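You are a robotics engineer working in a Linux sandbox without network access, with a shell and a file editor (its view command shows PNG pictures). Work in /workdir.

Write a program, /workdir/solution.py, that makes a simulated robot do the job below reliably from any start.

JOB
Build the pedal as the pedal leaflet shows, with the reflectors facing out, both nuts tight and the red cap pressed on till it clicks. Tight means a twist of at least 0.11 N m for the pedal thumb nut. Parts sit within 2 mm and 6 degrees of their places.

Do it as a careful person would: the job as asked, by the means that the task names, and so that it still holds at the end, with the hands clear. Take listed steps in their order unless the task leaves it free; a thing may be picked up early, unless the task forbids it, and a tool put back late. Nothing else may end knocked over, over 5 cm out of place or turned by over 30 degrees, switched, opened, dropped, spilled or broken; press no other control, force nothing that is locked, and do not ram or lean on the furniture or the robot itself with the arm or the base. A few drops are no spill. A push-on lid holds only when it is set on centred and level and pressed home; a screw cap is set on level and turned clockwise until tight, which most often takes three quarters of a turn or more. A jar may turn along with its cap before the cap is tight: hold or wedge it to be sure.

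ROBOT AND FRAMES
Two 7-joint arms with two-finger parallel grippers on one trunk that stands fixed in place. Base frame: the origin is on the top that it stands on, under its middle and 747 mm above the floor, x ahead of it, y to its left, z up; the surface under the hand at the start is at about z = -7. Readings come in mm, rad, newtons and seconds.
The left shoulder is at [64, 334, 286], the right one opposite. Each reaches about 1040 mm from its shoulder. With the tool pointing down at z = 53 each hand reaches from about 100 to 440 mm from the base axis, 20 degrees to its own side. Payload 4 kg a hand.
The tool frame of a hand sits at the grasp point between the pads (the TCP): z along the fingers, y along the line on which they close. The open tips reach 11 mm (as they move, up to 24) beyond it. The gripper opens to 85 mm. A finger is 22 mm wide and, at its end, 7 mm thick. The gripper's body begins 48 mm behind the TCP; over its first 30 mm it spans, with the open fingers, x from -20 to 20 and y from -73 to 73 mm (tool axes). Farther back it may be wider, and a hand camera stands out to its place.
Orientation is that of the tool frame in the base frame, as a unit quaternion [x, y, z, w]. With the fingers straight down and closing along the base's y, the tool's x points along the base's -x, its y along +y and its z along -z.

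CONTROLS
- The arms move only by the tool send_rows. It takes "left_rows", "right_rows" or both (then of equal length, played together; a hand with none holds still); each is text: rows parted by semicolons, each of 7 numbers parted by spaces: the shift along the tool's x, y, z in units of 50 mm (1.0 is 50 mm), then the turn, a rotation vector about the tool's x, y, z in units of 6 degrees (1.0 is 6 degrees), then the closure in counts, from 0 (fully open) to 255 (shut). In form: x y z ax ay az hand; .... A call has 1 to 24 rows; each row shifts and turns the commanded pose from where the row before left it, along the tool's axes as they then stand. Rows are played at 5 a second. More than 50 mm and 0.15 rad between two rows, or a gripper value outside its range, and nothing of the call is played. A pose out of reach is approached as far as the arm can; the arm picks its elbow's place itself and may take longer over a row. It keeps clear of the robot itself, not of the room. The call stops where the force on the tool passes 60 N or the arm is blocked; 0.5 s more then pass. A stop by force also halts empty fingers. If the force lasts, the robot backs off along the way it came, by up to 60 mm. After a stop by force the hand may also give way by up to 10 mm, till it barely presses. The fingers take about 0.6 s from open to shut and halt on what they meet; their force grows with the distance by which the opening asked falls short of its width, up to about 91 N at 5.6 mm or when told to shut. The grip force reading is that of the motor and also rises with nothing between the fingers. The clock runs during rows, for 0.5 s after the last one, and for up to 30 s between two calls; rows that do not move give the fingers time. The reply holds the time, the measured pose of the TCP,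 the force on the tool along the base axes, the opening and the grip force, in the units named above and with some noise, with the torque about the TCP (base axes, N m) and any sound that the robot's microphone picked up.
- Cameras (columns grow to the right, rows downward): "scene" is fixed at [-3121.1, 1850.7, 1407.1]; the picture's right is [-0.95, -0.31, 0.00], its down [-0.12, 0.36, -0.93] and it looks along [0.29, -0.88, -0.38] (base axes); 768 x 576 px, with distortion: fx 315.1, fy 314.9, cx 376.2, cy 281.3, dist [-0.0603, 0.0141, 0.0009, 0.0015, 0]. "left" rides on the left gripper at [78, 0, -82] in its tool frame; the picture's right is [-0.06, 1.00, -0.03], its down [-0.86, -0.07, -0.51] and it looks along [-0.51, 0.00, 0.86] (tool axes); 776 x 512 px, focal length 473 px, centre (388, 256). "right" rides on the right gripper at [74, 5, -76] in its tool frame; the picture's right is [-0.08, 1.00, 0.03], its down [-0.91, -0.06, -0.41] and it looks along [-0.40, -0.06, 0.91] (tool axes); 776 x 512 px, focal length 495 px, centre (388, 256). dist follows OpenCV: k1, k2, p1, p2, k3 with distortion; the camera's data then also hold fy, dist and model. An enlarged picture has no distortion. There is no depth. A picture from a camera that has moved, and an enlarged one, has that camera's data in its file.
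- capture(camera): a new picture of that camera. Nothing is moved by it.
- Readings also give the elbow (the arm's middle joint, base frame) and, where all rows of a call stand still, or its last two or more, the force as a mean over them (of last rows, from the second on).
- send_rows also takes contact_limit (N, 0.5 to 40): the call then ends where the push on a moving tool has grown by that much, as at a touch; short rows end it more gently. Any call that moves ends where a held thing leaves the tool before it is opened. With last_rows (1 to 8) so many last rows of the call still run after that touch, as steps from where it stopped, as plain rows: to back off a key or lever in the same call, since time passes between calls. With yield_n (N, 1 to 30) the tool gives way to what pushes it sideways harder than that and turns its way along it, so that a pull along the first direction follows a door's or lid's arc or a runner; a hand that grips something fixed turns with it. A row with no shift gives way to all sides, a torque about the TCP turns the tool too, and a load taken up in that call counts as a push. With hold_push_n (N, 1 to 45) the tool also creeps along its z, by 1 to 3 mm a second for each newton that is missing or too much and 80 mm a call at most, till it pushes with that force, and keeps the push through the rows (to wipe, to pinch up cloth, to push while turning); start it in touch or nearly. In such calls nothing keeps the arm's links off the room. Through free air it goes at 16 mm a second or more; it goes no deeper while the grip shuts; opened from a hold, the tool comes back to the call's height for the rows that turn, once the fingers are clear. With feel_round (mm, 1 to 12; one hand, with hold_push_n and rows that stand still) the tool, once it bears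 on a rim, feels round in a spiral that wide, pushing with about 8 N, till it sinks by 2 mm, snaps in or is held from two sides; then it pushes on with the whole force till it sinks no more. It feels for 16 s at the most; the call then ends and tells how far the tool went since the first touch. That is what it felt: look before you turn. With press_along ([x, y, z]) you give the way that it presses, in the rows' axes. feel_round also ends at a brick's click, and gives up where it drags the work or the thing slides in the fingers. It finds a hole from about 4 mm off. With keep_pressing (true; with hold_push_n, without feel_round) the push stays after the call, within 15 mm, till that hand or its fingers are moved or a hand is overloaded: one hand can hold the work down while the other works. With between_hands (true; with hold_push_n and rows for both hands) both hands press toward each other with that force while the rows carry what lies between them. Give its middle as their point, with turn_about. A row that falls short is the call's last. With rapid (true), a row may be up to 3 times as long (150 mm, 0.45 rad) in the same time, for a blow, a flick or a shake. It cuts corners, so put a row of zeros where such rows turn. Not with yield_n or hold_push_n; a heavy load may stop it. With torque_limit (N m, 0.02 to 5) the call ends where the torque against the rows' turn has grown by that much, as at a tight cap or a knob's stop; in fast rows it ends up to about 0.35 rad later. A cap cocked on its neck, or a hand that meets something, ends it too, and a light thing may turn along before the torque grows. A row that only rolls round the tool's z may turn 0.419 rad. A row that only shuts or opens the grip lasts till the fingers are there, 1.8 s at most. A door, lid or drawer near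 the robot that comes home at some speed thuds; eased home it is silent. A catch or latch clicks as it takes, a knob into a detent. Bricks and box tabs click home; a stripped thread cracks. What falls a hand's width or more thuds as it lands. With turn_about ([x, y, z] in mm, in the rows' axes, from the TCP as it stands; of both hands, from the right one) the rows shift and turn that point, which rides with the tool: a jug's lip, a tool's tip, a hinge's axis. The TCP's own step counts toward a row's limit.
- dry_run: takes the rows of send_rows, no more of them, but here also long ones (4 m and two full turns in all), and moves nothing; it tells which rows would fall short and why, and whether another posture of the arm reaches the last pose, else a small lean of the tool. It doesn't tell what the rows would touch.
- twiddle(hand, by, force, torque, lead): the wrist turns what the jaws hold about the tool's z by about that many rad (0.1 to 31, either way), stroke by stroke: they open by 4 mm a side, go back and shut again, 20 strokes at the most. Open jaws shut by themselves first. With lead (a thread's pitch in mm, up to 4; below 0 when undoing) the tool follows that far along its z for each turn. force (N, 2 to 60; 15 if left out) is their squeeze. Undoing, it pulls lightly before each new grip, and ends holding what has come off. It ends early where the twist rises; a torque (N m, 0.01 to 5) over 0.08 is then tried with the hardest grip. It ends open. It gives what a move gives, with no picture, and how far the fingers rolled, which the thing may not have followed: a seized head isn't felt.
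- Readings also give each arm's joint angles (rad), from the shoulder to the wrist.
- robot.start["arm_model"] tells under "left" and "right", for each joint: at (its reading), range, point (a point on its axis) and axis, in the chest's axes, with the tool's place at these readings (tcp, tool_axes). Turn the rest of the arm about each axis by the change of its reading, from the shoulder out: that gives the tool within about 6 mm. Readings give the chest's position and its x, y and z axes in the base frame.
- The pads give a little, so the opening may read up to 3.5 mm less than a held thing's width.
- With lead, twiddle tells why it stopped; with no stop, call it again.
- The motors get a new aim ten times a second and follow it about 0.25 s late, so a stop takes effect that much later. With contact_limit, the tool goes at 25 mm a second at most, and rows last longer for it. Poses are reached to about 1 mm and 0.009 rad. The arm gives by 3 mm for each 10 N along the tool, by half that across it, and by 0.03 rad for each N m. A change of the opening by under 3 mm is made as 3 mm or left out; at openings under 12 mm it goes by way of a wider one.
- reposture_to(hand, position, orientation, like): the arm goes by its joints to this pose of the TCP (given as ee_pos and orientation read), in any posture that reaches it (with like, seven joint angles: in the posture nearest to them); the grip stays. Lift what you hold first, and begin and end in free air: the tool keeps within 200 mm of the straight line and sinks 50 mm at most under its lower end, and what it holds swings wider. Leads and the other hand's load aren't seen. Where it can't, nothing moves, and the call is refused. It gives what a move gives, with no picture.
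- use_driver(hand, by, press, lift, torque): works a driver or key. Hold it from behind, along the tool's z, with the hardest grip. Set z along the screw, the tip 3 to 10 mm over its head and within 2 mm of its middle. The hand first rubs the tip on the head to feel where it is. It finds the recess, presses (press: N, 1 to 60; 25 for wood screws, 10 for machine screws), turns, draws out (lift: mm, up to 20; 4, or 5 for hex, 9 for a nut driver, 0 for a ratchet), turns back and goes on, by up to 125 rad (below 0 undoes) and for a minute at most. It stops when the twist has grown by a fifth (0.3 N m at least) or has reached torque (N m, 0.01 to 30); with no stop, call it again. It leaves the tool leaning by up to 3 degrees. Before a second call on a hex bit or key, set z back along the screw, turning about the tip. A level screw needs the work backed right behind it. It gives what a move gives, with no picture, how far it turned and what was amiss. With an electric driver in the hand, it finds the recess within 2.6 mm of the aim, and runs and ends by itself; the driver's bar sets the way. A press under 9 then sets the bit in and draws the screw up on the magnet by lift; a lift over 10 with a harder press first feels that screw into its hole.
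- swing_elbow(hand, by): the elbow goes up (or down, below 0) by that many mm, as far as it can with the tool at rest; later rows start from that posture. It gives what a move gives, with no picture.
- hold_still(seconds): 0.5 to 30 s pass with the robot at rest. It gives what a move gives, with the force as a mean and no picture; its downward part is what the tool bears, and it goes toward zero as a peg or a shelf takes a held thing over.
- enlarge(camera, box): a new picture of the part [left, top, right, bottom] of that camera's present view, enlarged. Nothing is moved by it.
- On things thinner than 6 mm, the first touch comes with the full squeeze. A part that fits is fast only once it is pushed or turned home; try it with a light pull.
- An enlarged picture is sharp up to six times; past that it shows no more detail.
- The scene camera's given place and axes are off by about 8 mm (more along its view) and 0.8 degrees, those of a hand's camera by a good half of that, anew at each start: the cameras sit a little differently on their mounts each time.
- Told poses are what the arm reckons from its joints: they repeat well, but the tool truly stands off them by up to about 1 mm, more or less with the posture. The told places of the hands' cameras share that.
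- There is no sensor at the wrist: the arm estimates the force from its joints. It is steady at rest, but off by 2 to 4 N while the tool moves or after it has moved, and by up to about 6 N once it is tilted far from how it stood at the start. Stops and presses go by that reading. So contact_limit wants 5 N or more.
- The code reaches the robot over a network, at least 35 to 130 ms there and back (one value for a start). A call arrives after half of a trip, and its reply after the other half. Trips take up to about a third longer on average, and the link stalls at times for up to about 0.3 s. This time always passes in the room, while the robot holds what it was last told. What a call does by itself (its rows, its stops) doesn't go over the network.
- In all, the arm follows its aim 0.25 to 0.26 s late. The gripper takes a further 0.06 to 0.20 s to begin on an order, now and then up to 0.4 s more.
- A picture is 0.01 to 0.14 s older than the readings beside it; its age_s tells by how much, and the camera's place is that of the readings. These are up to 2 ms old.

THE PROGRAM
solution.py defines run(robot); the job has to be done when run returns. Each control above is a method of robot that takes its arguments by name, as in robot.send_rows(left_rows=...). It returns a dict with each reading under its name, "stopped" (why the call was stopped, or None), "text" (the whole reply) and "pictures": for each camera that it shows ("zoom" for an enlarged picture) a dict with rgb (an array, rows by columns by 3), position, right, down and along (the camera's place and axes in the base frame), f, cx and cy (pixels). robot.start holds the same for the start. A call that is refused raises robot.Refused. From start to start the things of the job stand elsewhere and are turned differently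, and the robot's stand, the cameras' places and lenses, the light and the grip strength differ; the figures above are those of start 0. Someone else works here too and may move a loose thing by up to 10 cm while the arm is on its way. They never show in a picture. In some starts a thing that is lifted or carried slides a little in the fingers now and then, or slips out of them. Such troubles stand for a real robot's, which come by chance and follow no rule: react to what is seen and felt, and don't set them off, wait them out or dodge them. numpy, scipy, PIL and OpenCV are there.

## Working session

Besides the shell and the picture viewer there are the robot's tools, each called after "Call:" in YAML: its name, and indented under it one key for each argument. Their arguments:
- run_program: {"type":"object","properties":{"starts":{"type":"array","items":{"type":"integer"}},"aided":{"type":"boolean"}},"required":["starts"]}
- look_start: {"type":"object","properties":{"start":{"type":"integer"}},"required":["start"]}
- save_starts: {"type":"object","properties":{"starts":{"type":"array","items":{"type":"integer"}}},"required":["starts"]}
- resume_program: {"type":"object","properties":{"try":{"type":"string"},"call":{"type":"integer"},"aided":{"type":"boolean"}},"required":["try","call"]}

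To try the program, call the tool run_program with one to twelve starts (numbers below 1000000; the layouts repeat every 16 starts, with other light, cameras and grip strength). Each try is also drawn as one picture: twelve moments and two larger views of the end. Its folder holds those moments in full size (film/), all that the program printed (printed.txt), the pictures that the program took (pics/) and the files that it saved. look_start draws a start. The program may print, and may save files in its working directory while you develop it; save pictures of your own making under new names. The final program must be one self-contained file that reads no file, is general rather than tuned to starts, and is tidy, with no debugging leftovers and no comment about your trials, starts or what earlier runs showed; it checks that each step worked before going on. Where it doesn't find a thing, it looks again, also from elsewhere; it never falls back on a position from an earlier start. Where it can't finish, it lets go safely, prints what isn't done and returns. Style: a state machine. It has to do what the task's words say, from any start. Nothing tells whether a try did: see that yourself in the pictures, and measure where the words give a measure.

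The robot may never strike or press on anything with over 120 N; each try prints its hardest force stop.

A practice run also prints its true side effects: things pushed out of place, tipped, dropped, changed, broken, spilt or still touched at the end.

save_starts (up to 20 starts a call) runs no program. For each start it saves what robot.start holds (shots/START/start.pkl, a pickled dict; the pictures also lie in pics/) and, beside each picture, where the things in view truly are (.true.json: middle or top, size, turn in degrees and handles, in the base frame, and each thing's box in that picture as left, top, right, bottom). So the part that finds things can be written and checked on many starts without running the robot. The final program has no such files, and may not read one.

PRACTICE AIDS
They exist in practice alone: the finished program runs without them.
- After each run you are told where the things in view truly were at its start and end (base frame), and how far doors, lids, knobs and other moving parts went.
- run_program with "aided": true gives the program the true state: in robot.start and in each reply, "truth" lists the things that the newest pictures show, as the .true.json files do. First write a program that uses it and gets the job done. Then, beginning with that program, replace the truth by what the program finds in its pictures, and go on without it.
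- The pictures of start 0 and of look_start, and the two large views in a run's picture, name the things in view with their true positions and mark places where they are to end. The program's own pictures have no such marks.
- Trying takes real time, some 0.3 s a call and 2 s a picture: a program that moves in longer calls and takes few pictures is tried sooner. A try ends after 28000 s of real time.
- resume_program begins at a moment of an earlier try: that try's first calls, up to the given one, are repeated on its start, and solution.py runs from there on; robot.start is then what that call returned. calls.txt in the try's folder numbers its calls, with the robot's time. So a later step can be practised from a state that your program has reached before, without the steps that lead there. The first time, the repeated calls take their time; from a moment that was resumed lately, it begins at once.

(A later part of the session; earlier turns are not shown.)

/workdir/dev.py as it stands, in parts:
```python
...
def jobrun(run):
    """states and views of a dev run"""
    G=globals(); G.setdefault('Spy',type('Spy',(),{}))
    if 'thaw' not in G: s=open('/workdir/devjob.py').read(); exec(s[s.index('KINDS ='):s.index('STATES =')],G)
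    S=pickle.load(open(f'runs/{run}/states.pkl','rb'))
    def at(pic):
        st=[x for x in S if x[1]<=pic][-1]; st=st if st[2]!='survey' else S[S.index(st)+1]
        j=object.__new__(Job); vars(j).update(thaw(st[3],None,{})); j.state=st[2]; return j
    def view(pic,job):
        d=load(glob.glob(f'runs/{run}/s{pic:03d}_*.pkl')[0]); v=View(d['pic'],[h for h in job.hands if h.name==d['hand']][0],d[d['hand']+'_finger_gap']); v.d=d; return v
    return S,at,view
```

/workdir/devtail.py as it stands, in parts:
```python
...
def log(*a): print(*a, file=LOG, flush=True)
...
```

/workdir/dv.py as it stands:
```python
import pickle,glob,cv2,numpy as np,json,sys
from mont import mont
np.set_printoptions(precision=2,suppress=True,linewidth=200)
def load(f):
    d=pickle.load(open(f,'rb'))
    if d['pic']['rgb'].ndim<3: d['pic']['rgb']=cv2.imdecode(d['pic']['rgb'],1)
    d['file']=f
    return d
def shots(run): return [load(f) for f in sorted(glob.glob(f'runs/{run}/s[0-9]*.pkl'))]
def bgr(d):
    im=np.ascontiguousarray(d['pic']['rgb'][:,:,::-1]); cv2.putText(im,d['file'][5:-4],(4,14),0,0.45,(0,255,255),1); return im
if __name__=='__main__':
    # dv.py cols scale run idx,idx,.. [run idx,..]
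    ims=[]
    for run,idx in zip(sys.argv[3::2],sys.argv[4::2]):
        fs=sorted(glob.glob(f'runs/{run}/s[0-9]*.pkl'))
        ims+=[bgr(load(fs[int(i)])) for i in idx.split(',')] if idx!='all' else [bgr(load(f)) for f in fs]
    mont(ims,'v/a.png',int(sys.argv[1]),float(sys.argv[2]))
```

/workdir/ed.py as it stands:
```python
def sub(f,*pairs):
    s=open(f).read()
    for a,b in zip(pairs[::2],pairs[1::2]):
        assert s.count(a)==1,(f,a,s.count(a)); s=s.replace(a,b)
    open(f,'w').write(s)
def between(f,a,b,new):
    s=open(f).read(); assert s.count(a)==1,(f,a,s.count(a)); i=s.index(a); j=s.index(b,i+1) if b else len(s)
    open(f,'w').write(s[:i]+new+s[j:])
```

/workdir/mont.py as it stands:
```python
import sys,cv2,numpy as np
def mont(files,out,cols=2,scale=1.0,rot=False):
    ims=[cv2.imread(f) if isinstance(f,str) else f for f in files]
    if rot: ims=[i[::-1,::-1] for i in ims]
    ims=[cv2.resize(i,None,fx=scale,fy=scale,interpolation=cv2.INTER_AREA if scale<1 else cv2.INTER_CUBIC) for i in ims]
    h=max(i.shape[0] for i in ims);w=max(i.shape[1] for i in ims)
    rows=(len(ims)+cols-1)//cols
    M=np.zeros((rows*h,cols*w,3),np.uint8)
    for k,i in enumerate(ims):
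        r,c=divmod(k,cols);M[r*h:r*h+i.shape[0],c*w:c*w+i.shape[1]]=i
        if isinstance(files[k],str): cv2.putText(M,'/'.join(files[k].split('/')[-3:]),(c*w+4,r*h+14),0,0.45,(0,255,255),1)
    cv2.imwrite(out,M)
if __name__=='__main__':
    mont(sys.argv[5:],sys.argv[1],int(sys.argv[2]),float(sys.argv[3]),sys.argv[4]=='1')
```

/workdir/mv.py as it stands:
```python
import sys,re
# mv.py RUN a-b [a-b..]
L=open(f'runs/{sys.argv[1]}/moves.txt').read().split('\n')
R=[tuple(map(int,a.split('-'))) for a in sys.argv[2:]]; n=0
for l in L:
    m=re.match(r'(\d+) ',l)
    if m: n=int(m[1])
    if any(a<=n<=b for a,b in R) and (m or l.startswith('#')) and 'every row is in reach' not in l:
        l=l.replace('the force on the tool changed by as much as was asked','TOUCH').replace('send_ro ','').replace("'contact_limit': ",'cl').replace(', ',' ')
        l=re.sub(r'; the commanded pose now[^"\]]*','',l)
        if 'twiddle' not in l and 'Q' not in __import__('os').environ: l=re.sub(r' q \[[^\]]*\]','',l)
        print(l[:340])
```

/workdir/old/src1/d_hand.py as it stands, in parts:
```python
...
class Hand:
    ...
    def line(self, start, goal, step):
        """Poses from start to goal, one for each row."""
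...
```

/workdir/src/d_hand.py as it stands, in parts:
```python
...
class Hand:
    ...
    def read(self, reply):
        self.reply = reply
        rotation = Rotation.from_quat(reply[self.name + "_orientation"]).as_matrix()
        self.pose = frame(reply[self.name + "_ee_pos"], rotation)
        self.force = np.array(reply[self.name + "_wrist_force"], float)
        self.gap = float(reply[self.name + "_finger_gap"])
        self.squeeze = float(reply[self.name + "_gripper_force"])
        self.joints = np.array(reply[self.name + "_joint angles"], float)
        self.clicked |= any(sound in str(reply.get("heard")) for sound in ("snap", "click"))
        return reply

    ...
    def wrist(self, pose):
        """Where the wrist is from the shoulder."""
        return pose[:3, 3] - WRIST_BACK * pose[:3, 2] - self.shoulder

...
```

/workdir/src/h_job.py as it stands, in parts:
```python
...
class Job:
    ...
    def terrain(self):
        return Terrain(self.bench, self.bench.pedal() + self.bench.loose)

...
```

Call:
run_program:
  starts: [35,36,37,38,39,40]
  aided: true

```text
start 35: the program crashed; ended at 820 s after 503 calls; force stops 0; side effects: none; picture: runs/032_start35/film.png
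truly, at the start (base frame, mm): rubber tread block middle [218.0, 182.0, 41.0], turned -139.0 degrees; pedal end plate middle [352.0, -229.0, 23.0], turned 112.0 degrees; pedal leaflet middle [546.0, -244.0, 123.0], turned -77.0 degrees; cassette leaflet middle [556.0, 249.0, 123.0], turned -84.0 degrees; pedal board middle [268.0, -12.0, 11.0], turned -84.0 degrees; pedal spindle in its jig middle [213.0, -18.0, 69.0], turned -84.0 degrees; bicycle bell middle [810.0, 30.0, 45.0], turned -26.0 degrees
truly, at the end (base frame, mm): pedal bearing middle [213.0, -18.0, 53.0], turned 161.0 degrees; pedal bearing middle [214.0, -18.0, 110.0], turned -124.0 degrees; pedal barrel middle [213.0, -18.0, 82.0], turned 40.0 degrees; rubber tread block middle [210.0, 11.0, 82.0], turned 96.0 degrees; pedal reflector middle [303.0, 72.0, 15.0], turned 149.0 degrees; rubber tread block middle [217.0, -48.0, 82.0], turned -84.0 degrees; pedal reflector middle [217.0, -57.0, 81.0], turned -83.0 degrees; pedal end plate middle [352.0, -229.0, 23.0], turned 112.0 degrees; pedal thumb nut middle [137.0, 86.0, 4.0], turned 119.0 degrees; pedal thumb nut middle [308.0, -234.0, 16.0], turned 97.0 degrees; pedal spindle in its jig middle [214.0, -18.0, 69.0], turned -84.0 degrees; pedal board middle [268.0, -12.0, 11.0], turned -84.0 degrees; hub in its jig middle [354.0, -3.0, -158.0], turned -84.0 degrees; pedal leaflet middle [545.0, -245.0, 123.0], turned -77.0 degrees; twenty-eight tooth sprocket middle [459.0, 114.0, -172.0], turned -84.0 degrees; cassette board middle [400.0, 1.0, -224.0], turned -84.0 degrees
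pick: the bearing slipped out as it was lifted
The lower bearing is home.
pick: the barrel slipped out as it was lifted
The barrel is home.
pick: the bearing slipped out as it was lifted
The upper bearing is home.
pick: the tread block slipped out as it was lifted
The first tread block is home.
pick: the tread block slipped out as it was lifted
The second tread block is home.
pick: the reflector slipped out as it was lifted
The first reflector is home.
pick: the reflector slipped out as it was lifted
set_down: something is in the way where the reflector was to stand
set_down: something is in the way where the reflector was to stand
set_down: something is in the way where the reflector was to stand
set_down: something is in the way where the reflector was to stand
set_down: something is in the way where the reflector was to stand
check: the second reflector stands 5.3 mm high
Traceback (most recent call last):
  File "solution.py", line 2080, in run
    Job(robot).run()
    ~~~~~~~~~~~~~~^^
  File "solution.py", line 1532, in run
    state = self.attempt(getattr(self, state.name.lower())) or State.RECOVER
            ~~~~~~~~~~~~^^^^^^^^^^^^^^^^^^^^^^^^^^^^^^^^^^^
  File "solution.py", line 2037, in attempt
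    return at(s, action)
  File "solution.py", line 1540, in attempt
    return action()
  File "solution.py", line 1738, in pick
    grasp = self.grasp = plan_grasp(planned, bench.seat(self.step), bench, self.hands, self.failed)
                         ~~~~~~~~~~^^^^^^^^^^^^^^^^^^^^^^^^^^^^^^^^^^^^^^^^^^^^^^^^^^^^^^^^^^^^^^^^
  File "solution.py", line 2024, in plan
    g = pg(*a); log('    plan', g.hand.name, g.pose[:3, 3], 'head%.0f pitch%.0f w%.1f open%.0f cost%.0f' % (heading_of(g.pose), np.degrees(np.arcsin(g.pose[2, 0])), g.width, g.opening, g.cost), 'seat' if g.to_seat else 'STAGE'); return g
                                ^^^^^^
AttributeError: 'NoneType' object has no attribute 'hand'

start 36: the program crashed; ended at 387 s after 251 calls; force stops 0; side effects: none; picture: runs/032_start36/film.png
truly, at the start (base frame, mm): pedal barrel middle [349.0, -406.0, 36.0], turned -65.0 degrees; pedal end plate middle [313.0, -293.0, 18.0], turned 87.0 degrees; pedal thumb nut middle [263.0, -237.0, 11.0], turned 95.0 degrees; dust cap middle [319.0, -371.0, 11.0], turned -45.0 degrees; cassette leaflet middle [586.0, 147.0, 123.0], turned -93.0 degrees; bicycle bell middle [778.0, -89.0, 41.0], turned -22.0 degrees; pedal leaflet middle [538.0, -325.0, 123.0], turned -88.0 degrees; pedal board middle [263.0, -69.0, 7.0], turned -93.0 degrees; bicycle bell middle [894.0, -31.0, 41.0], turned -35.0 degrees
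truly, at the end (base frame, mm): pedal bearing middle [209.0, -66.0, 48.0], turned -131.0 degrees; rubber tread block middle [93.0, -2.0, 3.0], turned 69.0 degrees; pedal reflector middle [306.0, 216.0, 35.0], turned -97.0 degrees; rubber tread block middle [185.0, 114.0, 36.0], turned -176.0 degrees; pedal reflector middle [303.0, 101.0, 35.0], turned 85.0 degrees; pedal end plate middle [314.0, -293.0, 18.0], turned 87.0 degrees; pedal thumb nut middle [143.0, -164.0, 1.0], turned -146.0 degrees; pedal thumb nut middle [263.0, -237.0, 11.0], turned 95.0 degrees; dust cap middle [319.0, -371.0, 11.0], turned -45.0 degrees; pedal spindle in its jig middle [210.0, -66.0, 63.0], turned -93.0 degrees; pedal board middle [263.0, -69.0, 7.0], turned -93.0 degrees
pick: the bearing slipped out as it was lifted
The lower bearing is home.
pick: the barrel slipped out as it was lifted
The barrel is home.
pick: the bearing slipped out as it was lifted
The upper bearing is home.
pick: the tread block slipped out as it was lifted
Traceback (most recent call last):
  File "solution.py", line 2080, in run
    Job(robot).run()
    ~~~~~~~~~~~~~~^^
  File "solution.py", line 1532, in run
    state = self.attempt(getattr(self, state.name.lower())) or State.RECOVER
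            ~~~~~~~~~~~~^^^^^^^^^^^^^^^^^^^^^^^^^^^^^^^^^^^
  File "solution.py", line 2037, in attempt
    return at(s, action)
  File "solution.py", line 1540, in attempt
    return action()
  File "solution.py", line 1738, in pick
    grasp = self.grasp = plan_grasp(planned, bench.seat(self.step), bench, self.hands, self.failed)
                         ~~~~~~~~~~^^^^^^^^^^^^^^^^^^^^^^^^^^^^^^^^^^^^^^^^^^^^^^^^^^^^^^^^^^^^^^^^
  File "solution.py", line 2024, in plan
    g = pg(*a); log('    plan', g.hand.name, g.pose[:3, 3], 'head%.0f pitch%.0f w%.1f open%.0f cost%.0f' % (heading_of(g.pose), np.degrees(np.arcsin(g.pose[2, 0])), g.width, g.opening, g.cost), 'seat' if g.to_seat else 'STAGE'); return g
                                ^^^^^^
AttributeError: 'NoneType' object has no attribute 'hand'

start 37: the program ran to its end; ended at 505 s after 297 calls; force stops 0; side effects: none; picture: runs/032_start37/film.png
truly, at the start (base frame, mm): rubber tread block middle [380.0, 219.0, 34.0], turned 57.0 degrees; pedal leaflet middle [505.0, -293.0, 128.0], turned -92.0 degrees; cassette leaflet middle [598.0, 221.0, 128.0], turned -93.0 degrees; pedal board middle [272.0, 8.0, 6.0], turned -93.0 degrees; pedal spindle in its jig middle [221.0, 11.0, 60.0], turned -93.0 degrees
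truly, at the end (base frame, mm): pedal bearing middle [194.0, -137.0, 15.0], turned 94.0 degrees; pedal bearing middle [221.0, 11.0, 46.0], turned -25.0 degrees; pedal barrel middle [353.0, 13.0, 34.0], turned 62.0 degrees; rubber tread block middle [380.0, 219.0, 34.0], turned 57.0 degrees; pedal end plate middle [316.0, -211.0, 17.0], turned 91.0 degrees; pedal thumb nut middle [150.0, 29.0, 0.0], turned 177.0 degrees; pedal thumb nut middle [141.0, -195.0, 0.0], turned 56.0 degrees; dust cap middle [130.0, -247.0, 0.0], turned -165.0 degrees
pick: the bearing slipped out as it was lifted
The lower bearing is home.
pick: the barrel slipped out as it was lifted
pick: the barrel slipped out as it was lifted
carry: the right arm was stopped on its way: stopped in row 8 (right hand): the held thing left the tool; the commanded pose is now the measured one
check: the barrel is not on the jig
pick: the fingers closed to 19.6 mm, not on the barrel
set_down: something is in the way where the barrel was to stand
set_down: something is in the way where the barrel was to stand
set_down: something is in the way where the barrel was to stand
set_down: something is in the way where the barrel was to stand
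set_down: something is in the way where the barrel was to stand
set_down: something is in the way where the barrel was to stand
set_down: something is in the way where the barrel was to stand
set_down: something is in the way where the barrel was to stand
set_down: something is in the way where the barrel was to stand
set_down: something is in the way where the barrel was to stand
Not done: barrel, upper bearing, first tread block, second tread block, first reflector, second reflector, end plate, red cap, first thumb nut, second thumb nut

start 38: the program ran to its end; ended at 368 s after 256 calls; force stops 0; side effects: none; picture: runs/032_start38/film.png
truly, at the start (base frame, mm): rubber tread block middle [456.0, 158.0, 25.0], turned -167.0 degrees; pedal thumb nut middle [410.0, -213.0, 1.0], turned 60.0 degrees; pedal leaflet middle [545.0, -294.0, 133.0], turned -97.0 degrees; cassette leaflet middle [646.0, 187.0, 133.0], turned -97.0 degrees; pedal board middle [308.0, -6.0, 8.0], turned -97.0 degrees; bicycle bell middle [806.0, -94.0, 41.0], turned 14.0 degrees; pedal spindle in its jig middle [255.0, 0.0, 64.0], turned -97.0 degrees
truly, at the end (base frame, mm): pedal bearing middle [218.0, -152.0, 17.0], turned -115.0 degrees; pedal bearing middle [255.0, 0.0, 49.0], turned 112.0 degrees; pedal barrel middle [130.0, -318.0, 6.0], turned -146.0 degrees; rubber tread block middle [228.0, 186.0, 37.0], turned -46.0 degrees; pedal reflector middle [333.0, 178.0, 36.0], turned 72.0 degrees; pedal end plate middle [338.0, -238.0, 19.0], turned 76.0 degrees; pedal thumb nut middle [172.0, -97.0, 1.0], turned 69.0 degrees; pedal thumb nut middle [410.0, -213.0, 1.0], turned 60.0 degrees; dust cap middle [327.0, -370.0, 1.0], turned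 -131.0 degrees; pedal spindle in its jig middle [255.0, 0.0, 64.0], turned -97.0 degrees; pedal board middle [308.0, -6.0, 8.0], turned -97.0 degrees; pedal leaflet middle [545.0, -294.0, 133.0], turned -97.0 degrees
pick: the bearing slipped out as it was lifted
inspect: no bearing is where one was thought to be
The lower bearing is home.
pick: the barrel slipped out as it was lifted
pick: the right arm can't follow the planned way
pick: the right arm can't follow the planned way
set_down: the right arm fell short of its aim
set_down: the right arm fell short of its aim
set_down: the right arm fell short of its aim
set_down: the right arm fell short of its aim
set_down: the right arm fell short of its aim
set_down: the right arm fell short of its aim
set_down: the right arm fell short of its aim
set_down: the right arm fell short of its aim
set_down: the right arm fell short of its aim
set_down: the right arm fell short of its aim
set_down: the right arm fell short of its aim
set_down: the right arm fell short of its aim
set_down: the right arm fell short of its aim
park: the right arm fell short of its aim
Not done: barrel, upper bearing, first tread block, second tread block, first reflector, second reflector, end plate, red cap, first thumb nut, second thumb nut

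start 39: the program crashed; ended at 729 s after 465 calls; force stops 0; side effects: none; picture: runs/032_start39/film.png
truly, at the start (base frame, mm): pedal barrel middle [235.0, -81.0, 39.0], turned -139.0 degrees; rubber tread block middle [277.0, 414.0, 39.0], turned -136.0 degrees; rubber tread block middle [208.0, 386.0, 39.0], turned 40.0 degrees; pedal end plate middle [339.0, -17.0, 22.0], turned 96.0 degrees; cassette leaflet middle [612.0, 417.0, 125.0], turned -93.0 degrees; pedal leaflet middle [535.0, -153.0, 125.0], turned -101.0 degrees; pedal board middle [287.0, 203.0, 11.0], turned -93.0 degrees; pedal spindle in its jig middle [235.0, 205.0, 65.0], turned -93.0 degrees
truly, at the end (base frame, mm): pedal bearing middle [236.0, 205.0, 51.0], turned -69.0 degrees; pedal bearing middle [236.0, 205.0, 105.0], turned -84.0 degrees; pedal barrel middle [236.0, 205.0, 78.0], turned -74.0 degrees; rubber tread block middle [237.0, 233.0, 78.0], turned 87.0 degrees; pedal reflector middle [232.0, 124.0, 11.0], turned -2.0 degrees; rubber tread block middle [234.0, 176.0, 78.0], turned -92.0 degrees; pedal reflector middle [234.0, 168.0, 77.0], turned 85.0 degrees; pedal end plate middle [339.0, -17.0, 22.0], turned 96.0 degrees; pedal thumb nut middle [136.0, 290.0, 4.0], turned 78.0 degrees; pedal thumb nut middle [186.0, -35.0, 16.0], turned 56.0 degrees; dust cap middle [248.0, 18.0, 16.0], turned -83.0 degrees; pedal spindle in its jig middle [236.0, 205.0, 65.0], turned -93.0 degrees; pedal board middle [287.0, 203.0, 11.0], turned -93.0 degrees; cassette leaflet middle [612.0, 417.0, 125.0], turned -93.0 degrees; cassette board middle [420.0, 196.0, -223.0], turned -93.0 degrees
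pick: the bearing slipped out as it was lifted
The lower bearing is home.
pick: the barrel slipped out as it was lifted
The barrel is home.
pick: the bearing slipped out as it was lifted
The upper bearing is home.
pick: the tread block slipped out as it was lifted
The first tread block is home.
pick: the tread block slipped out as it was lifted
pick: the right arm can't follow the planned way
pick: the right arm can't follow the planned way
The second tread block is home.
pick: the reflector slipped out as it was lifted
The first reflector is home.
pick: the reflector slipped out as it was lifted
set_down: the right arm was stopped on its way: stopped in row 20 (right hand): the held thing left the tool; the commanded pose is now the measured one
check: the second reflector stands 3.2 mm high
Traceback (most recent call last):
  File "solution.py", line 2080, in run
    Job(robot).run()
    ~~~~~~~~~~~~~~^^
  File "solution.py", line 1532, in run
    state = self.attempt(getattr(self, state.name.lower())) or State.RECOVER
            ~~~~~~~~~~~~^^^^^^^^^^^^^^^^^^^^^^^^^^^^^^^^^^^
  File "solution.py", line 2037, in attempt
    return at(s, action)
  File "solution.py", line 1540, in attempt
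    return action()
  File "solution.py", line 1738, in pick
    grasp = self.grasp = plan_grasp(planned, bench.seat(self.step), bench, self.hands, self.failed)
                         ~~~~~~~~~~^^^^^^^^^^^^^^^^^^^^^^^^^^^^^^^^^^^^^^^^^^^^^^^^^^^^^^^^^^^^^^^^
  File "solution.py", line 2024, in plan
    g = pg(*a); log('    plan', g.hand.name, g.pose[:3, 3], 'head%.0f pitch%.0f w%.1f open%.0f cost%.0f' % (heading_of(g.pose), np.degrees(np.arcsin(g.pose[2, 0])), g.width, g.opening, g.cost), 'seat' if g.to_seat else 'STAGE'); return g
                                ^^^^^^
AttributeError: 'NoneType' object has no attribute 'hand'

start 40: the program ran to its end; ended at 1359 s after 837 calls; force stops 0; side effects: none; picture: runs/032_start40/film.png
truly, at the start (base frame, mm): pedal bearing middle [184.0, -210.0, 16.0], turned 83.0 degrees; pedal bearing middle [182.0, -275.0, 16.0], turned 81.0 degrees; pedal barrel middle [148.0, -376.0, 35.0], turned 116.0 degrees; rubber tread block middle [323.0, 113.0, 35.0], turned 78.0 degrees; pedal reflector middle [281.0, 183.0, 34.0], turned 83.0 degrees; rubber tread block middle [258.0, -175.0, 35.0], turned 137.0 degrees; pedal reflector middle [275.0, 125.0, 34.0], turned 83.0 degrees; pedal end plate middle [306.0, -276.0, 18.0], turned -108.0 degrees; pedal thumb nut middle [230.0, -379.0, 12.0], turned -102.0 degrees; pedal thumb nut middle [271.0, -239.0, 12.0], turned 176.0 degrees; dust cap middle [156.0, -179.0, 12.0], turned -124.0 degrees; pedal leaflet middle [515.0, -352.0, 123.0], turned -83.0 degrees; cassette leaflet middle [583.0, 153.0, 123.0], turned -92.0 degrees; pedal board middle [260.0, -64.0, 7.0], turned -92.0 degrees; pedal spindle in its jig middle [209.0, -62.0, 61.0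], turned -92.0 degrees; bicycle bell middle [775.0, -112.0, 43.0], turned 25.0 degrees
truly, at the end (base frame, mm): pedal bearing middle [209.0, -62.0, 100.0], turned 24.0 degrees; pedal barrel middle [210.0, -62.0, 73.0], turned -128.0 degrees; rubber tread block middle [211.0, -34.0, 73.0], turned 90.0 degrees; pedal reflector middle [211.0, -25.0, 72.0], turned -91.0 degrees; rubber tread block middle [208.0, -90.0, 73.0], turned -92.0 degrees; pedal reflector middle [208.0, -98.0, 72.0], turned 90.0 degrees; pedal end plate middle [210.0, -63.0, 105.0], turned -92.0 degrees; pedal thumb nut middle [230.0, -379.0, 12.0], turned -102.0 degrees; pedal thumb nut middle [208.0, -88.0, 116.0], turned 79.0 degrees; dust cap middle [210.0, -62.0, 113.0], turned -170.0 degrees
pick: the bearing slipped out as it was lifted
The lower bearing is home.
pick: the barrel slipped out as it was lifted
inspect: no barrel is where one was thought to be
The barrel is home.
pick: the bearing slipped out as it was lifted
The upper bearing is home.
pick: the tread block slipped out as it was lifted
The first tread block is home.
pick: the tread block slipped out as it was lifted
pick: the fingers met something on their way to the tread block
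The second tread block is home.
pick: the reflector slipped out as it was lifted
The first reflector is home.
pick: the reflector slipped out as it was lifted
inspect: no reflector is where one was thought to be
The second reflector is home.
pick: the end plate slipped out as it was lifted
The end plate is home.
pick: the red cap slipped out as it was lifted
The red cap is home.
pick: the thumb nut slipped out as it was lifted
Not done: first thumb nut, second thumb nut
```

```bash
cd /workdir && python3 - <<'E'
from ed import *
sub('devjob.py','''        g = pg(*a); log(''','''        g = pg(*a)
        if g is None: return None
        log(''')
E
for r in 35 36 39; do echo == $r; tail -n 45 runs/032_start$r/log.txt | grep -v '^  File\|^    [a-zA-Z ]*[=(]\|\^\^' | cut -c1-190 | tail -n 22; done
```

```text
== 35
SET_DOWN second reflector call 484 t789
    find_in_hand #97 0.0s reflector m0.85 d[-0.09 -0.    0.1 ] r[-0.02 -0.14  0.01] | err[-0.2 -0.3 -0.2] yaw150 tilt3 sz-0.009
  >> set_down: something is in the way where the reflector was to stand
RECOVER second reflector call 488 t795
CARRY second reflector call 489 t797
SET_DOWN second reflector call 489 t797
    find_in_hand #98 0.0s reflector m0.87 d[-0.05 -0.01  0.07] r[-0.02 -0.04 -0.01] | err[-0.8 -0.1  0.6] yaw150 tilt3 sz-0.008
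  >> set_down: something is in the way where the reflector was to stand
RECOVER second reflector call 493 t804
CARRY second reflector call 494 t806
SET_DOWN second reflector call 494 t806
    find_in_hand #99 0.0s reflector m0.85 d[-0.04  0.01  0.03] r[-0.01  0.03  0.  ] | err[-0.7  0.2  0.1] yaw150 tilt3 sz-0.008
  >> set_down: something is in the way where the reflector was to stand
RECOVER second reflector call 498 t811
CHECK second reflector call 500 t814
    follow_jig #100 0.0s jig m0.52 [213.54 -18.85  50.2 ] yaw-84.1 tilt[-0.  0.] | err[-0.5 -0.8 -0.3] yaw-84 tilt0 sz-0.008
    find_on_jig #100 0.4s second reflector m0.37 [-0.44  0.31  5.31] yaw0.6 tilt[ 1.2 -1. ] | err[-7.3 77.3  5.4] yaw-83 tilt0
  >> check: the second reflector stands 5.3 mm high
PICK second reflector call 503 t820
Traceback (most recent call last):
AttributeError: 'NoneType' object has no attribute 'hand'

== 36
    follow_jig #42 0.0s jig m0.72 [209.68 -66.21  44.4 ] yaw-92.6 tilt[0. 0.] | err[ 0.7 -0.2 -0.6] yaw-93 tilt0 sz0.001
    find_in_hand #42 0.0s bearing m0.87 d[-0.29  0.16 -0.25] r[0.05 0.46 0.  ] | err[ 0.6 -0.2  0.1] yaw147 tilt180 sz0.002
INSERT upper bearing call 215 t341
PRESS upper bearing call 220 t348
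CHECK upper bearing call 228 t361
    follow_jig #43 0.0s jig m0.65 [209.9  -66.64  44.4 ] yaw-92.6 tilt[0. 0.] | err[-0.1 -0.6 -0.6] yaw-93 tilt0 sz0.001
    find_on_jig #43 0.1s upper bearing m0.80 [-0.12 -0.08  0.04] yaw0.0 tilt[-0.2  0.2] | err[ 0.8 -0.5  0.3] yaw148 tilt180
  >> The upper bearing is home.
CHOOSE first tread block call 231 t363
PICK first tread block call 231 t363
    plan left [122.26 -74.75  59.1 ] head-71 pitch0 w19.4 open31 cost8 seat
    confirm #44 0.1s tread block m0.71 [122.6  -74.38  -7.35] yaw-71.5 tilt[ 0. -0.] | err[ 0.2 -0.3 -0.3] yaw-71 tilt0 moved[ 0.3  0.4 -0. ]
  >> TEST DROP
  >> pick: the tread block slipped out as it was lifted
RECOVER first tread block call 243 t379
CHOOSE first tread block call 244 t380
INSPECT first tread block call 244 t380
    study #47 2.9s tread block m0.53 [123.39 -11.93   3.05] yaw-111.1 tilt[-53.4  20.7] | err[ 0.7 -0.6  0.2] yaw69 tilt90
PICK first tread block call 251 t387
Traceback (most recent call last):
AttributeError: 'NoneType' object has no attribute 'hand'

== 39
    confirm #83 0.0s reflector m0.59 [324.28 464.95   8.59] yaw85.8 tilt[0. 0.] | err[ 0.3 -0.1 -0.2] yaw87 tilt0 moved[ 0.  -0.1 -0. ]
  >> TEST DROP
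  >> pick: the reflector slipped out as it was lifted
RECOVER second reflector call 435 t686
CHOOSE second reflector call 436 t688
INSPECT second reflector call 436 t688
    study #86 0.6s reflector m0.87 [299.84 470.2   10.81] yaw164.0 tilt[-10.1 -56.4] | err[ 0.7  0.5 -0.2] yaw178 tilt90
PICK second reflector call 443 t694
    plan right [289.42 412.21  34.3 ] head80 pitch30 w11.2 open23 cost16 STAGE
    confirm #87 0.0s reflector m0.93 [299.03 469.1   10.8 ] yaw171.8 tilt[-10.3 -56.4] | err[-0.2 -0.6 -0.2] yaw178 tilt90 moved[-0.8 -1.1 -0. ]
SET_DOWN second reflector call 458 t720
    find_in_hand #89 0.0s reflector m0.77 d[0.43 0.38 0.3 ] r[-0.18  0.4   0.49] | err[-0.1 -0.6  0.4] yaw-32 tilt90 sz-0.013
  >> set_down: the right arm was stopped on its way: stopped in row 20 (right hand): the held thing left the tool; the commanded pose is now the measured one
RECOVER second reflector call 461 t724
CHECK second reflector call 462 t725
    follow_jig #90 0.0s jig m0.64 [235.25 204.19  47.66] yaw-92.9 tilt[0. 0.] | err[-0.7 -0.8  0.1] yaw-93 tilt0 sz-0.003
    find_on_jig #90 0.4s second reflector m0.44 [ 0.14 -0.05  3.21] yaw0.2 tilt[-0.4  0.2] | err[ 3.1 73.1  3. ] yaw85 tilt0
  >> check: the second reflector stands 3.2 mm high
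PICK second reflector call 465 t729
Traceback (most recent call last):
AttributeError: 'NoneType' object has no attribute 'hand'
```

```bash
cd /workdir && python3 lg.py 032_start37 | cut -c1-190 | sed -n 8,50p;  python3 lg.py 032_start38 | cut -c1-190 | sed -n 1,48p
```

```text
       study #23 1.4s bearing m0.84 [ 184.8 -204.9 11.36] yaw-3.0 tilt[-39.7 -21.9] | err[ 0.7 -0.1 0.2] yaw91 tilt53
   PICK@81
       plan left [ 176.31 -204.04 34.44] head41 pitch19 w17.7 open30 cost57 seat
   CARRY@93
       find_in_hand #26 0.0s bearing m0.75 d[0.52 0.3 0.59] r[ 0.4 -10.13 -0. ] | err[ 0.1 3.3 -1.2] yaw-26 tilt9 sz0.002
   INSER@97 CHECK@102
barrel t186: INSPE@105
       study #29 0.5s barrel m0.70 [ 256.22 -282.08 4.01] yaw-0.0 tilt[-0. -0.] | err[ 0.2 -0.1 -0.1] yaw121 tilt0
   PICK@112
       >> TEST DROP
       >> pick: the barrel slipped out as it was lifted
   RECOV@124 INSPE@125
       study #33 0.4s barrel m0.64 [ 181.37 -321.56 15.82] yaw119.6 tilt[49.8 28.3] | err[ 0.4 0.2 -0.2] yaw120 tilt90
   PICK@132
       plan left [ 199.94 -311. 25.08] head-150 pitch60 w23.3 open35 cost22 seat
       >> pick: the barrel slipped out as it was lifted
   RECOV@142 INSPE@143
       study #37 0.4s barrel m0.68 [ 177.32 -324.13 16.02] yaw119.2 tilt[50. 28.] | err[0.4 0.5 0. ] yaw119 tilt90
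   PICK@150
       plan right [ 197.12 -315.78 26.76] head-151 pitch54 w23.3 open35 cost55 seat
   CARRY@163
       >> carry: the right arm was stopped on its way: stopped in row 8 (right hand): the held thing left the tool; the commanded pose is now the measured one
   RECOV@166 CHECK@167
       find_on_jig #40 0.4s barrel m0.16 [-0.17 0.13 -0.65] yaw-0.0 tilt[0.4 0.9] | err[ 38. 108. 56.2] yaw-94 tilt90
       follow_jig #41 0.1s jig m0.64 [223.04 10.8 42.92] yaw-93.5 tilt[-0. 0.] | err[ 2. -0.2 0.3] yaw-93 tilt0 sz-0.005
       find_on_jig #41 0.4s barrel m0.19 [-0.08 -0.26 2.65] yaw0.0 tilt[ 0.4 -0.7] | err[ 37.4 107.7 59.5] yaw-94 tilt90
       >> check: the barrel is not on the jig
   SEARC@173 INSPE@201
       study #55 0.6s barrel m0.77 [156.05 -94.77 15.9 ] yaw86.5 tilt[57.2 -3.5] | err[ 0.9 0.4 -0.1] yaw-94 tilt90
   PICK@207
       plan left [218.43 -98.59 28.52] head176 pitch60 w23.3 open35 cost44 seat
       >> pick: the fingers closed to 19.6 mm, not on the barrel
   RECOV@215 INSPE@218
       study #59 0.7s barrel m0.75 [154.36 -95.93 16.1 ] yaw83.6 tilt[56.9 -6.4] | err[ 0.1 -0.3 0.1] yaw-96 tilt90
   PICK@225
       plan right [ 213.02 -102.51 30.68] head-6 pitch-38 w23.3 open35 cost18 STAGE
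       confirm #60 0.0s barrel m0.70 [156.44 -96.21 15.95] yaw83.4 tilt[56.9 -6.5] | err[ 2.2 -0.6 -0. ] yaw-96 tilt90 moved[ 2.1 -0.3 -0.1]
   SET_D@240
       find_in_hand #62 0.0s barrel m0.81 d[-0.02 0. 0.12] r[ 0.5 -0.18 0.01] | err[2.8 0. 0.1] yaw-97 tilt90 sz-0.012
       >> set_down: something is in the way where the barrel was to stand
   RECOV@245 CARRY@246 SET_D@246
       >> set_down: something is in the way where the barrel was to stand
   RECOV@250 SET_D@251
== 032_start38
lower bearing t0: SURVE@0 PICK@58
       >> TEST DROP
       >> pick: the bearing slipped out as it was lifted
   RECOV@74 INSPE@75
       study #23 1.4s bearing m0.84 [ 218. -152.32 14.61] yaw-0.0 tilt[-0.1 -0.2] | err[-0. -0.3 0.8] yaw-115 tilt0
       >> inspect: no bearing is where one was thought to be
   SEARC@82 INSPE@110
       study #37 0.5s bearing m0.87 [ 202.49 -338.27 5.21] yaw0.0 tilt[-0. 0.] | err[ 0.5 0.7 -0.6] yaw-116 tilt0
   PICK@116 CARRY@128 INSER@131 CHECK@136
barrel t244: PICK@139
       plan left [ 170.11 -363.86 59.13] head30 pitch-20 w24.2 open36 cost11 seat
       >> TEST DROP
       >> pick: the barrel slipped out as it was lifted
   RECOV@153 INSPE@154
       study #45 0.4s barrel m0.81 [ 113.37 -291.74 6.61] yaw34.0 tilt[ 32. -47.5] | err[-0.3 0.5 0.6] yaw-146 tilt90
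   PICK@161
       plan right [ 147.4 -346.49 21.26] head124 pitch54 w24.2 open36 cost56 seat
       >> pick: the right arm can't follow the planned way
   RECOV@169 INSPE@170
       study #47 0.4s barrel m0.69 [ 113.05 -290.81 4.95] yaw33.8 tilt[ 31.9 -47.6] | err[-0.7 1.4 -1.1] yaw-146 tilt90
   PICK@178
       plan right [ 146.98 -341.45 26.34] head-56 pitch-38 w24.2 open30 cost37 STAGE
       >> pick: the right arm can't follow the planned way
   RECOV@182 INSPE@183
       study #49 0.5s barrel m0.69 [ 113.5 -290.74 5.67] yaw33.8 tilt[ 31.9 -47.6] | err[-0.2 1.4 -0.3] yaw-146 tilt90
   PICK@190
       plan right [ 135. -313.75 23.17] head34 pitch-38 w62.2 open74 cost42 STAGE
   SET_D@200
       >> set_down: the right arm fell short of its aim
   RECOV@203 CARRY@204 SET_D@204
       >> set_down: the right arm fell short of its aim
   RECOV@207 CARRY@208 SET_D@208
       >> set_down: the right arm fell short of its aim
   RECOV@211 SET_D@212
       >> set_down: the right arm fell short of its aim
   RECOV@215 CARRY@216 SET_D@216
       >> set_down: the right arm fell short of its aim
   RECOV@219 CARRY@220 SET_D@220
       >> set_down: the right arm fell short of its aim
   RECOV@223 SET_D@224
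       >> set_down: the right arm fell short of its aim
   RECOV@227 CARRY@228 SET_D@228
       >> set_down: the right arm fell short of its aim
   RECOV@231 CARRY@232 SET_D@232
       >> set_down: the right arm fell short of its aim
   RECOV@235 SET_D@236
       >> set_down: the right arm fell short of its aim
```

```bash
cd /workdir && python3 mv.py 032_start37 137-142 158-166 212-215 238-250 | cut -c1-210; echo; python3 mv.py 032_start35 470-500 | cut -c1-180; echo; Q=1 python3 mv.py 032_start38 162-169 179-182 198-207 | sed "s/'head pan[^']*'//" | cut -c1-300
```

```text
137 t228 l 2 149  [199.1 -310.6 62.7] F [0.1 -0.6 2.1] g 35.6 0.0 
138 enlarge pic 35
139 t230 l 8 149 {cl8} [199.1 -311.1 25.2] F [0.3 0.0 4.1] g 35.6 0.0 
140 t231 l 1 197  [199.0 -311.3 25.9] F [-0.8 0.3 4.7] g 23.6 46.7 
141 t233 l 10 197  [200.0 -311.3 90.5] F [0.1 -0.5 1.5] g 19.6 0.0 ['stopped in row 5 (left hand): the held thing left the tool; the commanded pose is now the measured one']
142 t234 l 6 197  [199.8 -310.7 155.0] F [-0.2 -1.0 -0.1] g 19.6 0.1 
# RECOVER
158 enlarge pic 38
159 t267 r 2 149  [197.7 -317.6 64.6] F [-0.5 -0.7 2.4] g 35.6 0.0 
160 enlarge pic 39
161 t269 r 8 149 {cl8} [198.5 -316.4 28.0] F [-0.3 -0.7 0.8] g 35.6 0.2 ['the right wrist leant on something up to 24 N']
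162 t270 r 1 197  [197.7 -317.0 26.9] F [0.3 0.5 1.0] g 22.4 33.0 ['the right wrist leant on something up to 23 N']
163 t273 r 10 197  [197.1 -317.4 159.1] F [0.3 -0.9 -2.2] g 22.4 31.9 
# CARRY
165 t278 r 24 197  [211.6 -131.6 159.6] F [-0.5 -2.7 -1.8] g 22.4 32.1 
166 t280 r 20 197  [216.9 -73.3 158.9] F [-0.2 -1.7 -0.4] g 19.6 0.4 ['heard: thud' 'stopped in row 8 (right hand): the held thing left the tool; the commanded pose is now the measured one']
# RECOVER
212 t352 l 2 149  [218.0 -98.1 67.5] F [0.3 -0.2 1.6] g 35.2 0.0 ['the left forearm leant on something up to 8 N']
213 enlarge pic 57
214 t354 l 8 149 {cl8} [218.2 -101.6 43.0] F [0.5 0.0 1.8] g 35.2 0.1 ['the left forearm leant on something up to 52 N' 'hardest press of base trunk or arm so far: 52 N']
215 t355 l 1 197  [217.8 -102.2 42.4] F [1.1 -0.5 1.4] g 19.6 1.8 ['the left forearm leant on something up to 53 N' 'hardest press of base trunk or arm so far: 53 N']
# RECOVER
238 t396 r 8 149 {cl8} [215.1 -103.3 30.2] F [-1.1 -1.2 1.0] g 35.6 0.0 ['hardest press of base trunk or arm so far: 53 N']
239 t397 r 1 197  [215.2 -103.3 30.3] F [-1.0 -1.3 1.1] g 23.6 46.6 ['hardest press of base trunk or arm so far: 53 N']
240 t400 r 10 197  [215.0 -102.5 161.2] F [-0.1 -1.5 -1.7] g 23.6 47.5 ['hardest press of base trunk or arm so far: 53 N']
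# SET_DOWN
241 enlarge pic 62
243 t405 r 24 197  [315.4 -29.0 185.9] F [-1.6 -0.9 -0.9] g 23.6 47.0 ['hardest press of base trunk or arm so far: 53 N']
244 t408 r 9 197  [350.4 -3.2 193.5] F [-1.9 -0.3 -0.9] g 23.6 47.4 ['hardest press of base trunk or arm so far: 53 N']
245 t412 r 24 197 {cl8} [355.8 -0.1 116.9] F [-1.1 -0.7 0.2] g 23.6 47.2 ['the right forearm leant on something up to 70 N' 'hardest press of base trunk or arm so far: 70 N' 'stops so far: 1' 'stopped in row 21
# RECOVER
246 t414 r 7 197  [355.8 -0.5 195.0] F [-0.5 0.4 -2.6] g 23.6 47.0 ['hardest press of base trunk or arm so far: 70 N' 'stops so far: 1']
# CARRY
# SET_DOWN
247 enlarge pic 63
249 t416 r 3 197  [350.4 -3.1 193.5] F [0.6 -0.1 -0.6] g 23.6 46.6 ['hardest press of base trunk or arm so far: 70 N' 'stops so far: 1']
250 t420 r 24 197 {cl8} [355.5 0.8 118.4] F [-1.5 -0.7 -0.5] g 23.6 46.9 ['the right forearm leant on something up to 68 N' 'hardest press of base trunk or arm so far: 70 N' 'stops so far: 2' 'stopped in row 20
# RECOVER

470 enlarge pic 94
471 t761 r 8 183 {cl8} [242.3 216.0 36.0] F [-3.2 -1.6 5.9] g 24.0 0.9 
472 t762 r 1 231  [242.5 216.2 36.4] F [-3.5 -2.0 6.6] g 12.0 17.2 
473 t765 r 11 231  [242.0 215.9 173.4] F [-2.7 0.8 0.0] g 12.0 16.9 
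# SET_DOWN
474 enlarge pic 95
476 t770 r 24 231  [319.5 129.9 198.1] F [-2.7 -0.7 0.8] g 12.0 17.3 
477 t773 r 9 231  [347.1 99.4 207.4] F [-2.1 -0.2 -1.5] g 12.0 17.4 
478 t778 r 24 231 {cl8} [356.9 103.5 125.5] F [-3.5 0.5 -0.6] g 12.0 16.7 ['the right forearm leant on something up to 65 N' 'hardest press of base trunk or arm so far: 65 N' 'stop
# RECOVER
479 t780 r 7 231  [357.7 103.9 209.4] F [-3.1 -0.6 -0.9] g 12.0 17.3 ['hardest press of base trunk or arm so far: 65 N' 'stops so far: 1']
# CARRY
# SET_DOWN
480 enlarge pic 96
482 t782 r 3 231  [346.5 98.8 207.5] F [-1.7 0.7 -1.9] g 12.0 17.1 ['hardest press of base trunk or arm so far: 65 N' 'stops so far: 1']
483 t787 r 24 231 {cl8} [359.7 102.2 120.6] F [-3.2 0.8 -1.6] g 12.0 17.4 ['the right forearm leant on something up to 69 N' 'hardest press of base trunk or arm so far: 68 N' 'stop
# RECOVER
484 t789 r 7 231  [359.2 102.6 208.9] F [-2.9 0.0 0.0] g 12.0 18.0 ['hardest press of base trunk or arm so far: 68 N' 'stops so far: 2']
# SET_DOWN
485 enlarge pic 97
487 t790 r 3 231  [347.0 99.6 207.6] F [-2.7 0.3 -0.7] g 12.0 17.5 ['hardest press of base trunk or arm so far: 68 N' 'stops so far: 2']
488 t795 r 24 231 {cl8} [357.8 103.2 121.6] F [-1.9 1.5 -1.6] g 12.0 17.2 ['the right forearm leant on something up to 68 N' 'hardest press of base trunk or arm so far: 68 N' 'stop
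# RECOVER
489 t797 r 7 231  [357.6 103.9 208.6] F [-2.4 0.1 -1.6] g 12.0 17.3 ['hardest press of base trunk or arm so far: 68 N' 'stops so far: 3']
# CARRY
# SET_DOWN
490 enlarge pic 98
492 t799 r 3 231  [347.7 98.6 207.7] F [-2.2 0.2 -1.2] g 12.0 17.1 ['hardest press of base trunk or arm so far: 68 N' 'stops so far: 3']
493 t804 r 24 231 {cl8} [358.4 103.3 121.3] F [-3.6 -0.4 -1.5] g 12.0 17.5 ['the right forearm leant on something up to 65 N' 'hardest press of base trunk or arm so far: 68 N' 'sto
# RECOVER
494 t806 r 7 231  [358.5 102.6 209.0] F [-1.7 0.1 -2.2] g 12.0 17.5 ['hardest press of base trunk or arm so far: 68 N' 'stops so far: 4']
# CARRY
# SET_DOWN
495 enlarge pic 99
497 t808 r 3 231  [347.4 99.5 208.3] F [-1.7 0.2 -0.4] g 12.0 17.2 ['hardest press of base trunk or arm so far: 68 N' 'stops so far: 4']
498 t811 r 24 231 {cl8} [348.1 99.7 130.0] F [-3.7 0.3 -0.3] g 6.4 0.1 ['hardest press of base trunk or arm so far: 68 N' 'stops so far: 4' 'stopped in row 17 (right hand): the hel
# RECOVER
499 t812 r 1 206  [348.1 99.8 129.9] F [-3.1 0.6 -0.1] g 16.3 0.1 ['the right forearm leant on something up to 7 N' 'hardest press of base trunk or arm so far: 68 N' 'stops so far:
500 t814 r 6 206  [347.8 99.6 199.7] F [-3.1 0.1 -1.6] g 16.3 0.2 ['hardest press of base trunk or arm so far: 68 N' 'stops so far: 4']
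# CHECK

163 t278 l 24 0  [241.4 481.7 304.7] F [0.3 -0.8 2.6] g 85.0 0.1 q [-0.84 -0.15 -0.12  2.   -0.02  1.29 -0.53] 
164 t282 l 8 0  [144.2 634.7 332.0] F [-0.4 0.9 1.0] g 85.0 0.0 q [-1.1   0.01  0.21  1.77  0.    1.36  0.01] 
165 t282 l 2 0  [140.8 634.3 329.3] F [-0.5 1.3 2.3] g 85.0 0.2 q [-1.1   0.02  0.22  1.77 -0.    1.36  0.  ] 
166 dry_run right hand would fall short: row 24 (row 24: the arm would meet the robot's body; short by 120.0 mm and 0.105 rad; another posture of the arm reaches the last pose)
167 t285 r 5 146  [241.8 -587.3 330.1] F [0.1 -1.2 -1.3] g 36.4 0.1 q [-1.65  0.04 -0.72  1.75  0.03  1.35 -0.04] 
168 t288 repostu r 1   [240.9 -587.7 329.7] F [-0.2 0.0 -0.1] g 36.4 0.1 q [-1.06  0.02 -0.1   1.77  0.    1.35 -0.  ] 
169 dry_run right hand would fall short: row 23 24 (row 23: the arm would meet the robot's body; short by 4.0 mm and 0.052 rad; another posture of the arm reaches the last pose)
# RECOVER
179 dry_run right hand would fall short: row 23 24 (row 23: the arm would meet the robot's body; short by 16.0 mm and 0.122 rad; no clear posture reaches the last pose from here; it does with the tool turned by [-0.227 0.349 0.314] rad about the base axes)
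180 t304 r 11 164  [240.9 -71.5 329.7] F [0.0 -0.1 -0.8] g 30.8 0.1 q [-0.98 -0.45 -1.37  1.74 -0.43  1.5   0.62] 
181 t309 repostu r 1   [240.4 -72.1 330.4] F [-1.2 0.6 -1.2] g 30.8 0.0 q [ 0.75  0.02 -0.21  1.76  0.    1.35 -0.  ] 
182 dry_run right hand would fall short: row 22 (row 22: the arm would meet the robot's body; short by 136.0 mm and 0.017 rad; another posture of the arm reaches the last pose)
# RECOVER
198 t336 r 8 33 {cl8} [135.3 -313.4 23.1] F [-0.1 0.1 0.4] g 74.5 0.1 q [-0.14  1.07 -0.89  2.44  0.89  0.94 -1.03] 
199 t337 r 1 81  [135.0 -313.8 23.3] F [0.4 -1.2 0.8] g 61.9 20.0 q [-0.13  1.08 -0.89  2.44  0.89  0.95 -1.04] 
200 t338 r 11 81  [135.3 -313.4 35.8] F [-0.8 0.7 -0.5] g 61.9 20.1 q [-0.15  1.04 -0.93  2.44  0.84  0.97 -1.01] ["right hand out of reach approached as far as the arm can: row 2 (row 2: the arm would meet the robot's body; short by 15.0 mm and 0.0 rad)"]
# SET_DOWN
201 enlarge pic 52
202 dry_run right hand would fall short: row 1 2 (row 1: the arm would meet the robot's body; short by 133.0 mm and 0.0 rad; another posture of the arm reaches the last pose)
203 t339 r 13 81  [135.3 -313.4 35.7] F [-0.8 0.7 -0.4] g 61.9 20.0 q [-0.15  1.04 -0.93  2.44  0.84  0.97 -1.01] ["right hand out of reach approached as far as the arm can: row 1 (row 1: the arm would meet the robot's body; short by 33.0 mm and 0.0 rad)"]
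# RECOVER
204 t340 r 10 81  [135.3 -313.4 35.7] F [-0.8 0.7 -0.5] g 61.9 20.1 q [-0.15  1.04 -0.93  2.44  0.84  0.97 -1.01] ["right hand out of reach approached as far as the arm can: row 1 (row 1: the arm would meet the robot's body; short by 15.0 mm and 0.0 rad)"]
# CARRY
# SET_DOWN
205 enlarge pic 53
206 dry_run right hand would fall short: row 1 2 (row 1: the arm would meet the robot's body; short by 134.0 mm and 0.0 rad; another posture of the arm reaches the last pose)
207 t341 r 13 81  [135.3 -313.4 35.7] F [-0.8 0.8 -0.4] g 61.9 19.3 q [-0.15  1.04 -0.93  2.44  0.84  0.97 -1.01] ["right hand out of reach approached as far as the arm can: row 1 (row 1: the arm would meet the robot's body; short by 33.0 mm and 0.0 rad)"]
# RECOVER
```

```bash
cd /workdir && python3 dv.py 3 0.5 032_start37 35,39,62,63 032_start35 97,100 032_start39 89,90 032_start36 47
```

```text
(no output)
```

View /workdir/v/a.png

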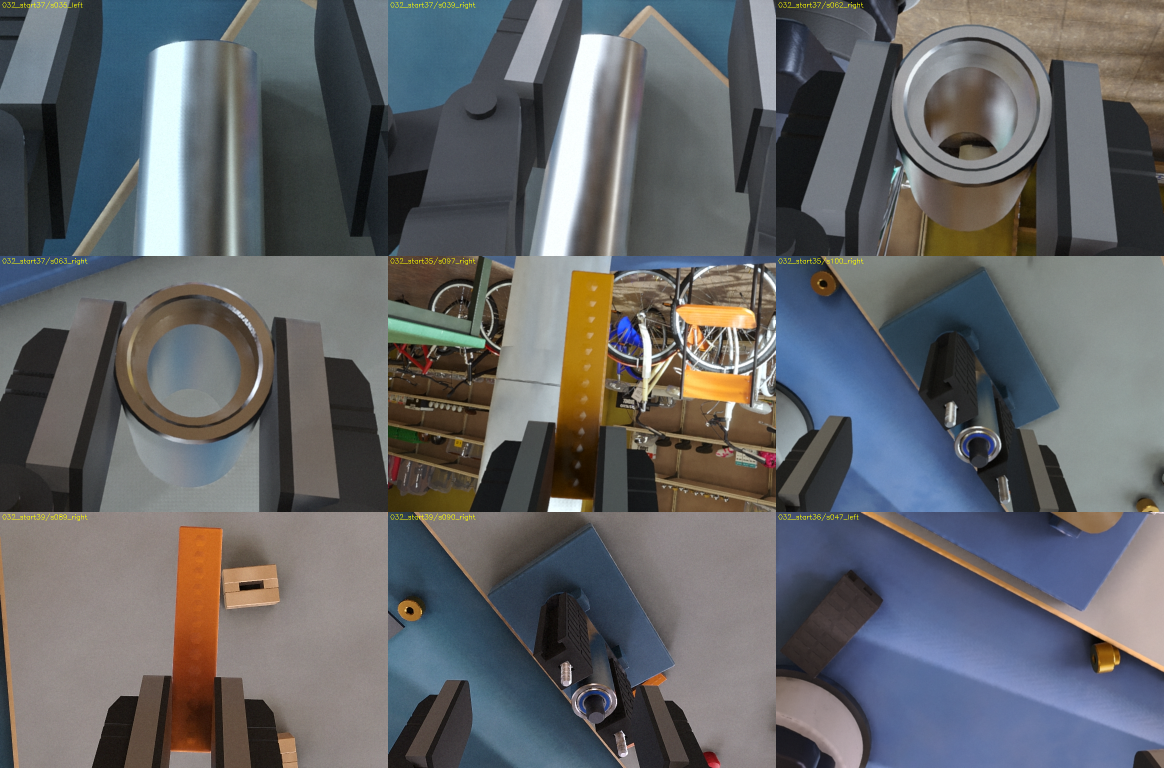

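```bash
cd /workdir && python3 - <<'E'
from dev import *
for run,p in (('032_start37',39),('032_start37',57),('032_start37',63),('032_start35',97)):
    S,at,view=jobrun(run); j=at(p); v=view(p,j); h=v.hand; T=v.tool
    w=h.wrist(T)+h.shoulder
    print(run,p,h.name,'tcp',T[:3,3],'wrist',w,'elbow',v.d[h.name+'_elbow'],'q',np.array(v.d[h.name+'_joint angles']))
ims=[]
for run,p in (('032_start37',57),('032_start35',97)):
    S,at,view=jobrun(run); j=at(p); t=j.terrain(); m=t.maps[1]
    im=cv2.applyColorMap(np.uint8(np.clip(m*0.8+20,0,255)),cv2.COLORMAP_JET)
    for x in range(-200,900,100):
        cv2.line(im,(int(x-t.CORNER[0]),0),(int(x-t.CORNER[0]),1960),(255,255,255),1); cv2.putText(im,str(x),(int(x-t.CORNER[0]),980),0,.9,(255,255,255),2)
    for y in range(-800,900,200):
        cv2.line(im,(0,int(y-t.CORNER[1])),(1200,int(y-t.CORNER[1])),(255,255,255),1); cv2.putText(im,str(y),(0,int(y-t.CORNER[1])),0,.9,(255,255,255),2)
    ims.append(im)
mont(ims,'v/a.png',2,0.35)
E
ls runs/032_start37 | grep -v '^s[0-9]' ; ls runs/032_start37/film
```

```text
032_start37 39 right tcp [ 197.6  -318.01   64.63] wrist [ 457.47 -233.73  210.07] elbow [318.1, -11.0, 383.0] q [-2.29 -1.33 -2.08  1.95 -0.48  1.5  -1.77]
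032_start37 57 left tcp [217.88 -97.95  67.65] wrist [ 484.7  -113.96  223.67] elbow [449.1, 197.0, 194.0] q [ 0.36  1.8  -1.77  1.13  0.82  1.75  1.59]
032_start37 63 right tcp [356.11  -0.43 195.06] wrist [ 560.03 -125.74  391.29] elbow [466.0, -422.0, 346.0] q [-0.19  1.44 -1.68  1.44  0.6   1.46  1.37]
032_start35 97 right tcp [359.08 102.75 208.37] wrist [583.37 -33.41 372.53] elbow [304.1, -69.9, 510.0] q [-2.37 -1.   -2.5   1.19 -1.18  1.96 -0.58]
calls.txt
film
film.png
log.txt
moves.txt
pics
printed.txt
solution.py
states.pkl
00_0s.png
01_25s.png
02_51s.png
03_71s.png
04_108s.png
05_137s.png
06_180s.png
07_225s.png
08_280s.png
09_336s.png
10_422s.png
11_505s.png
```

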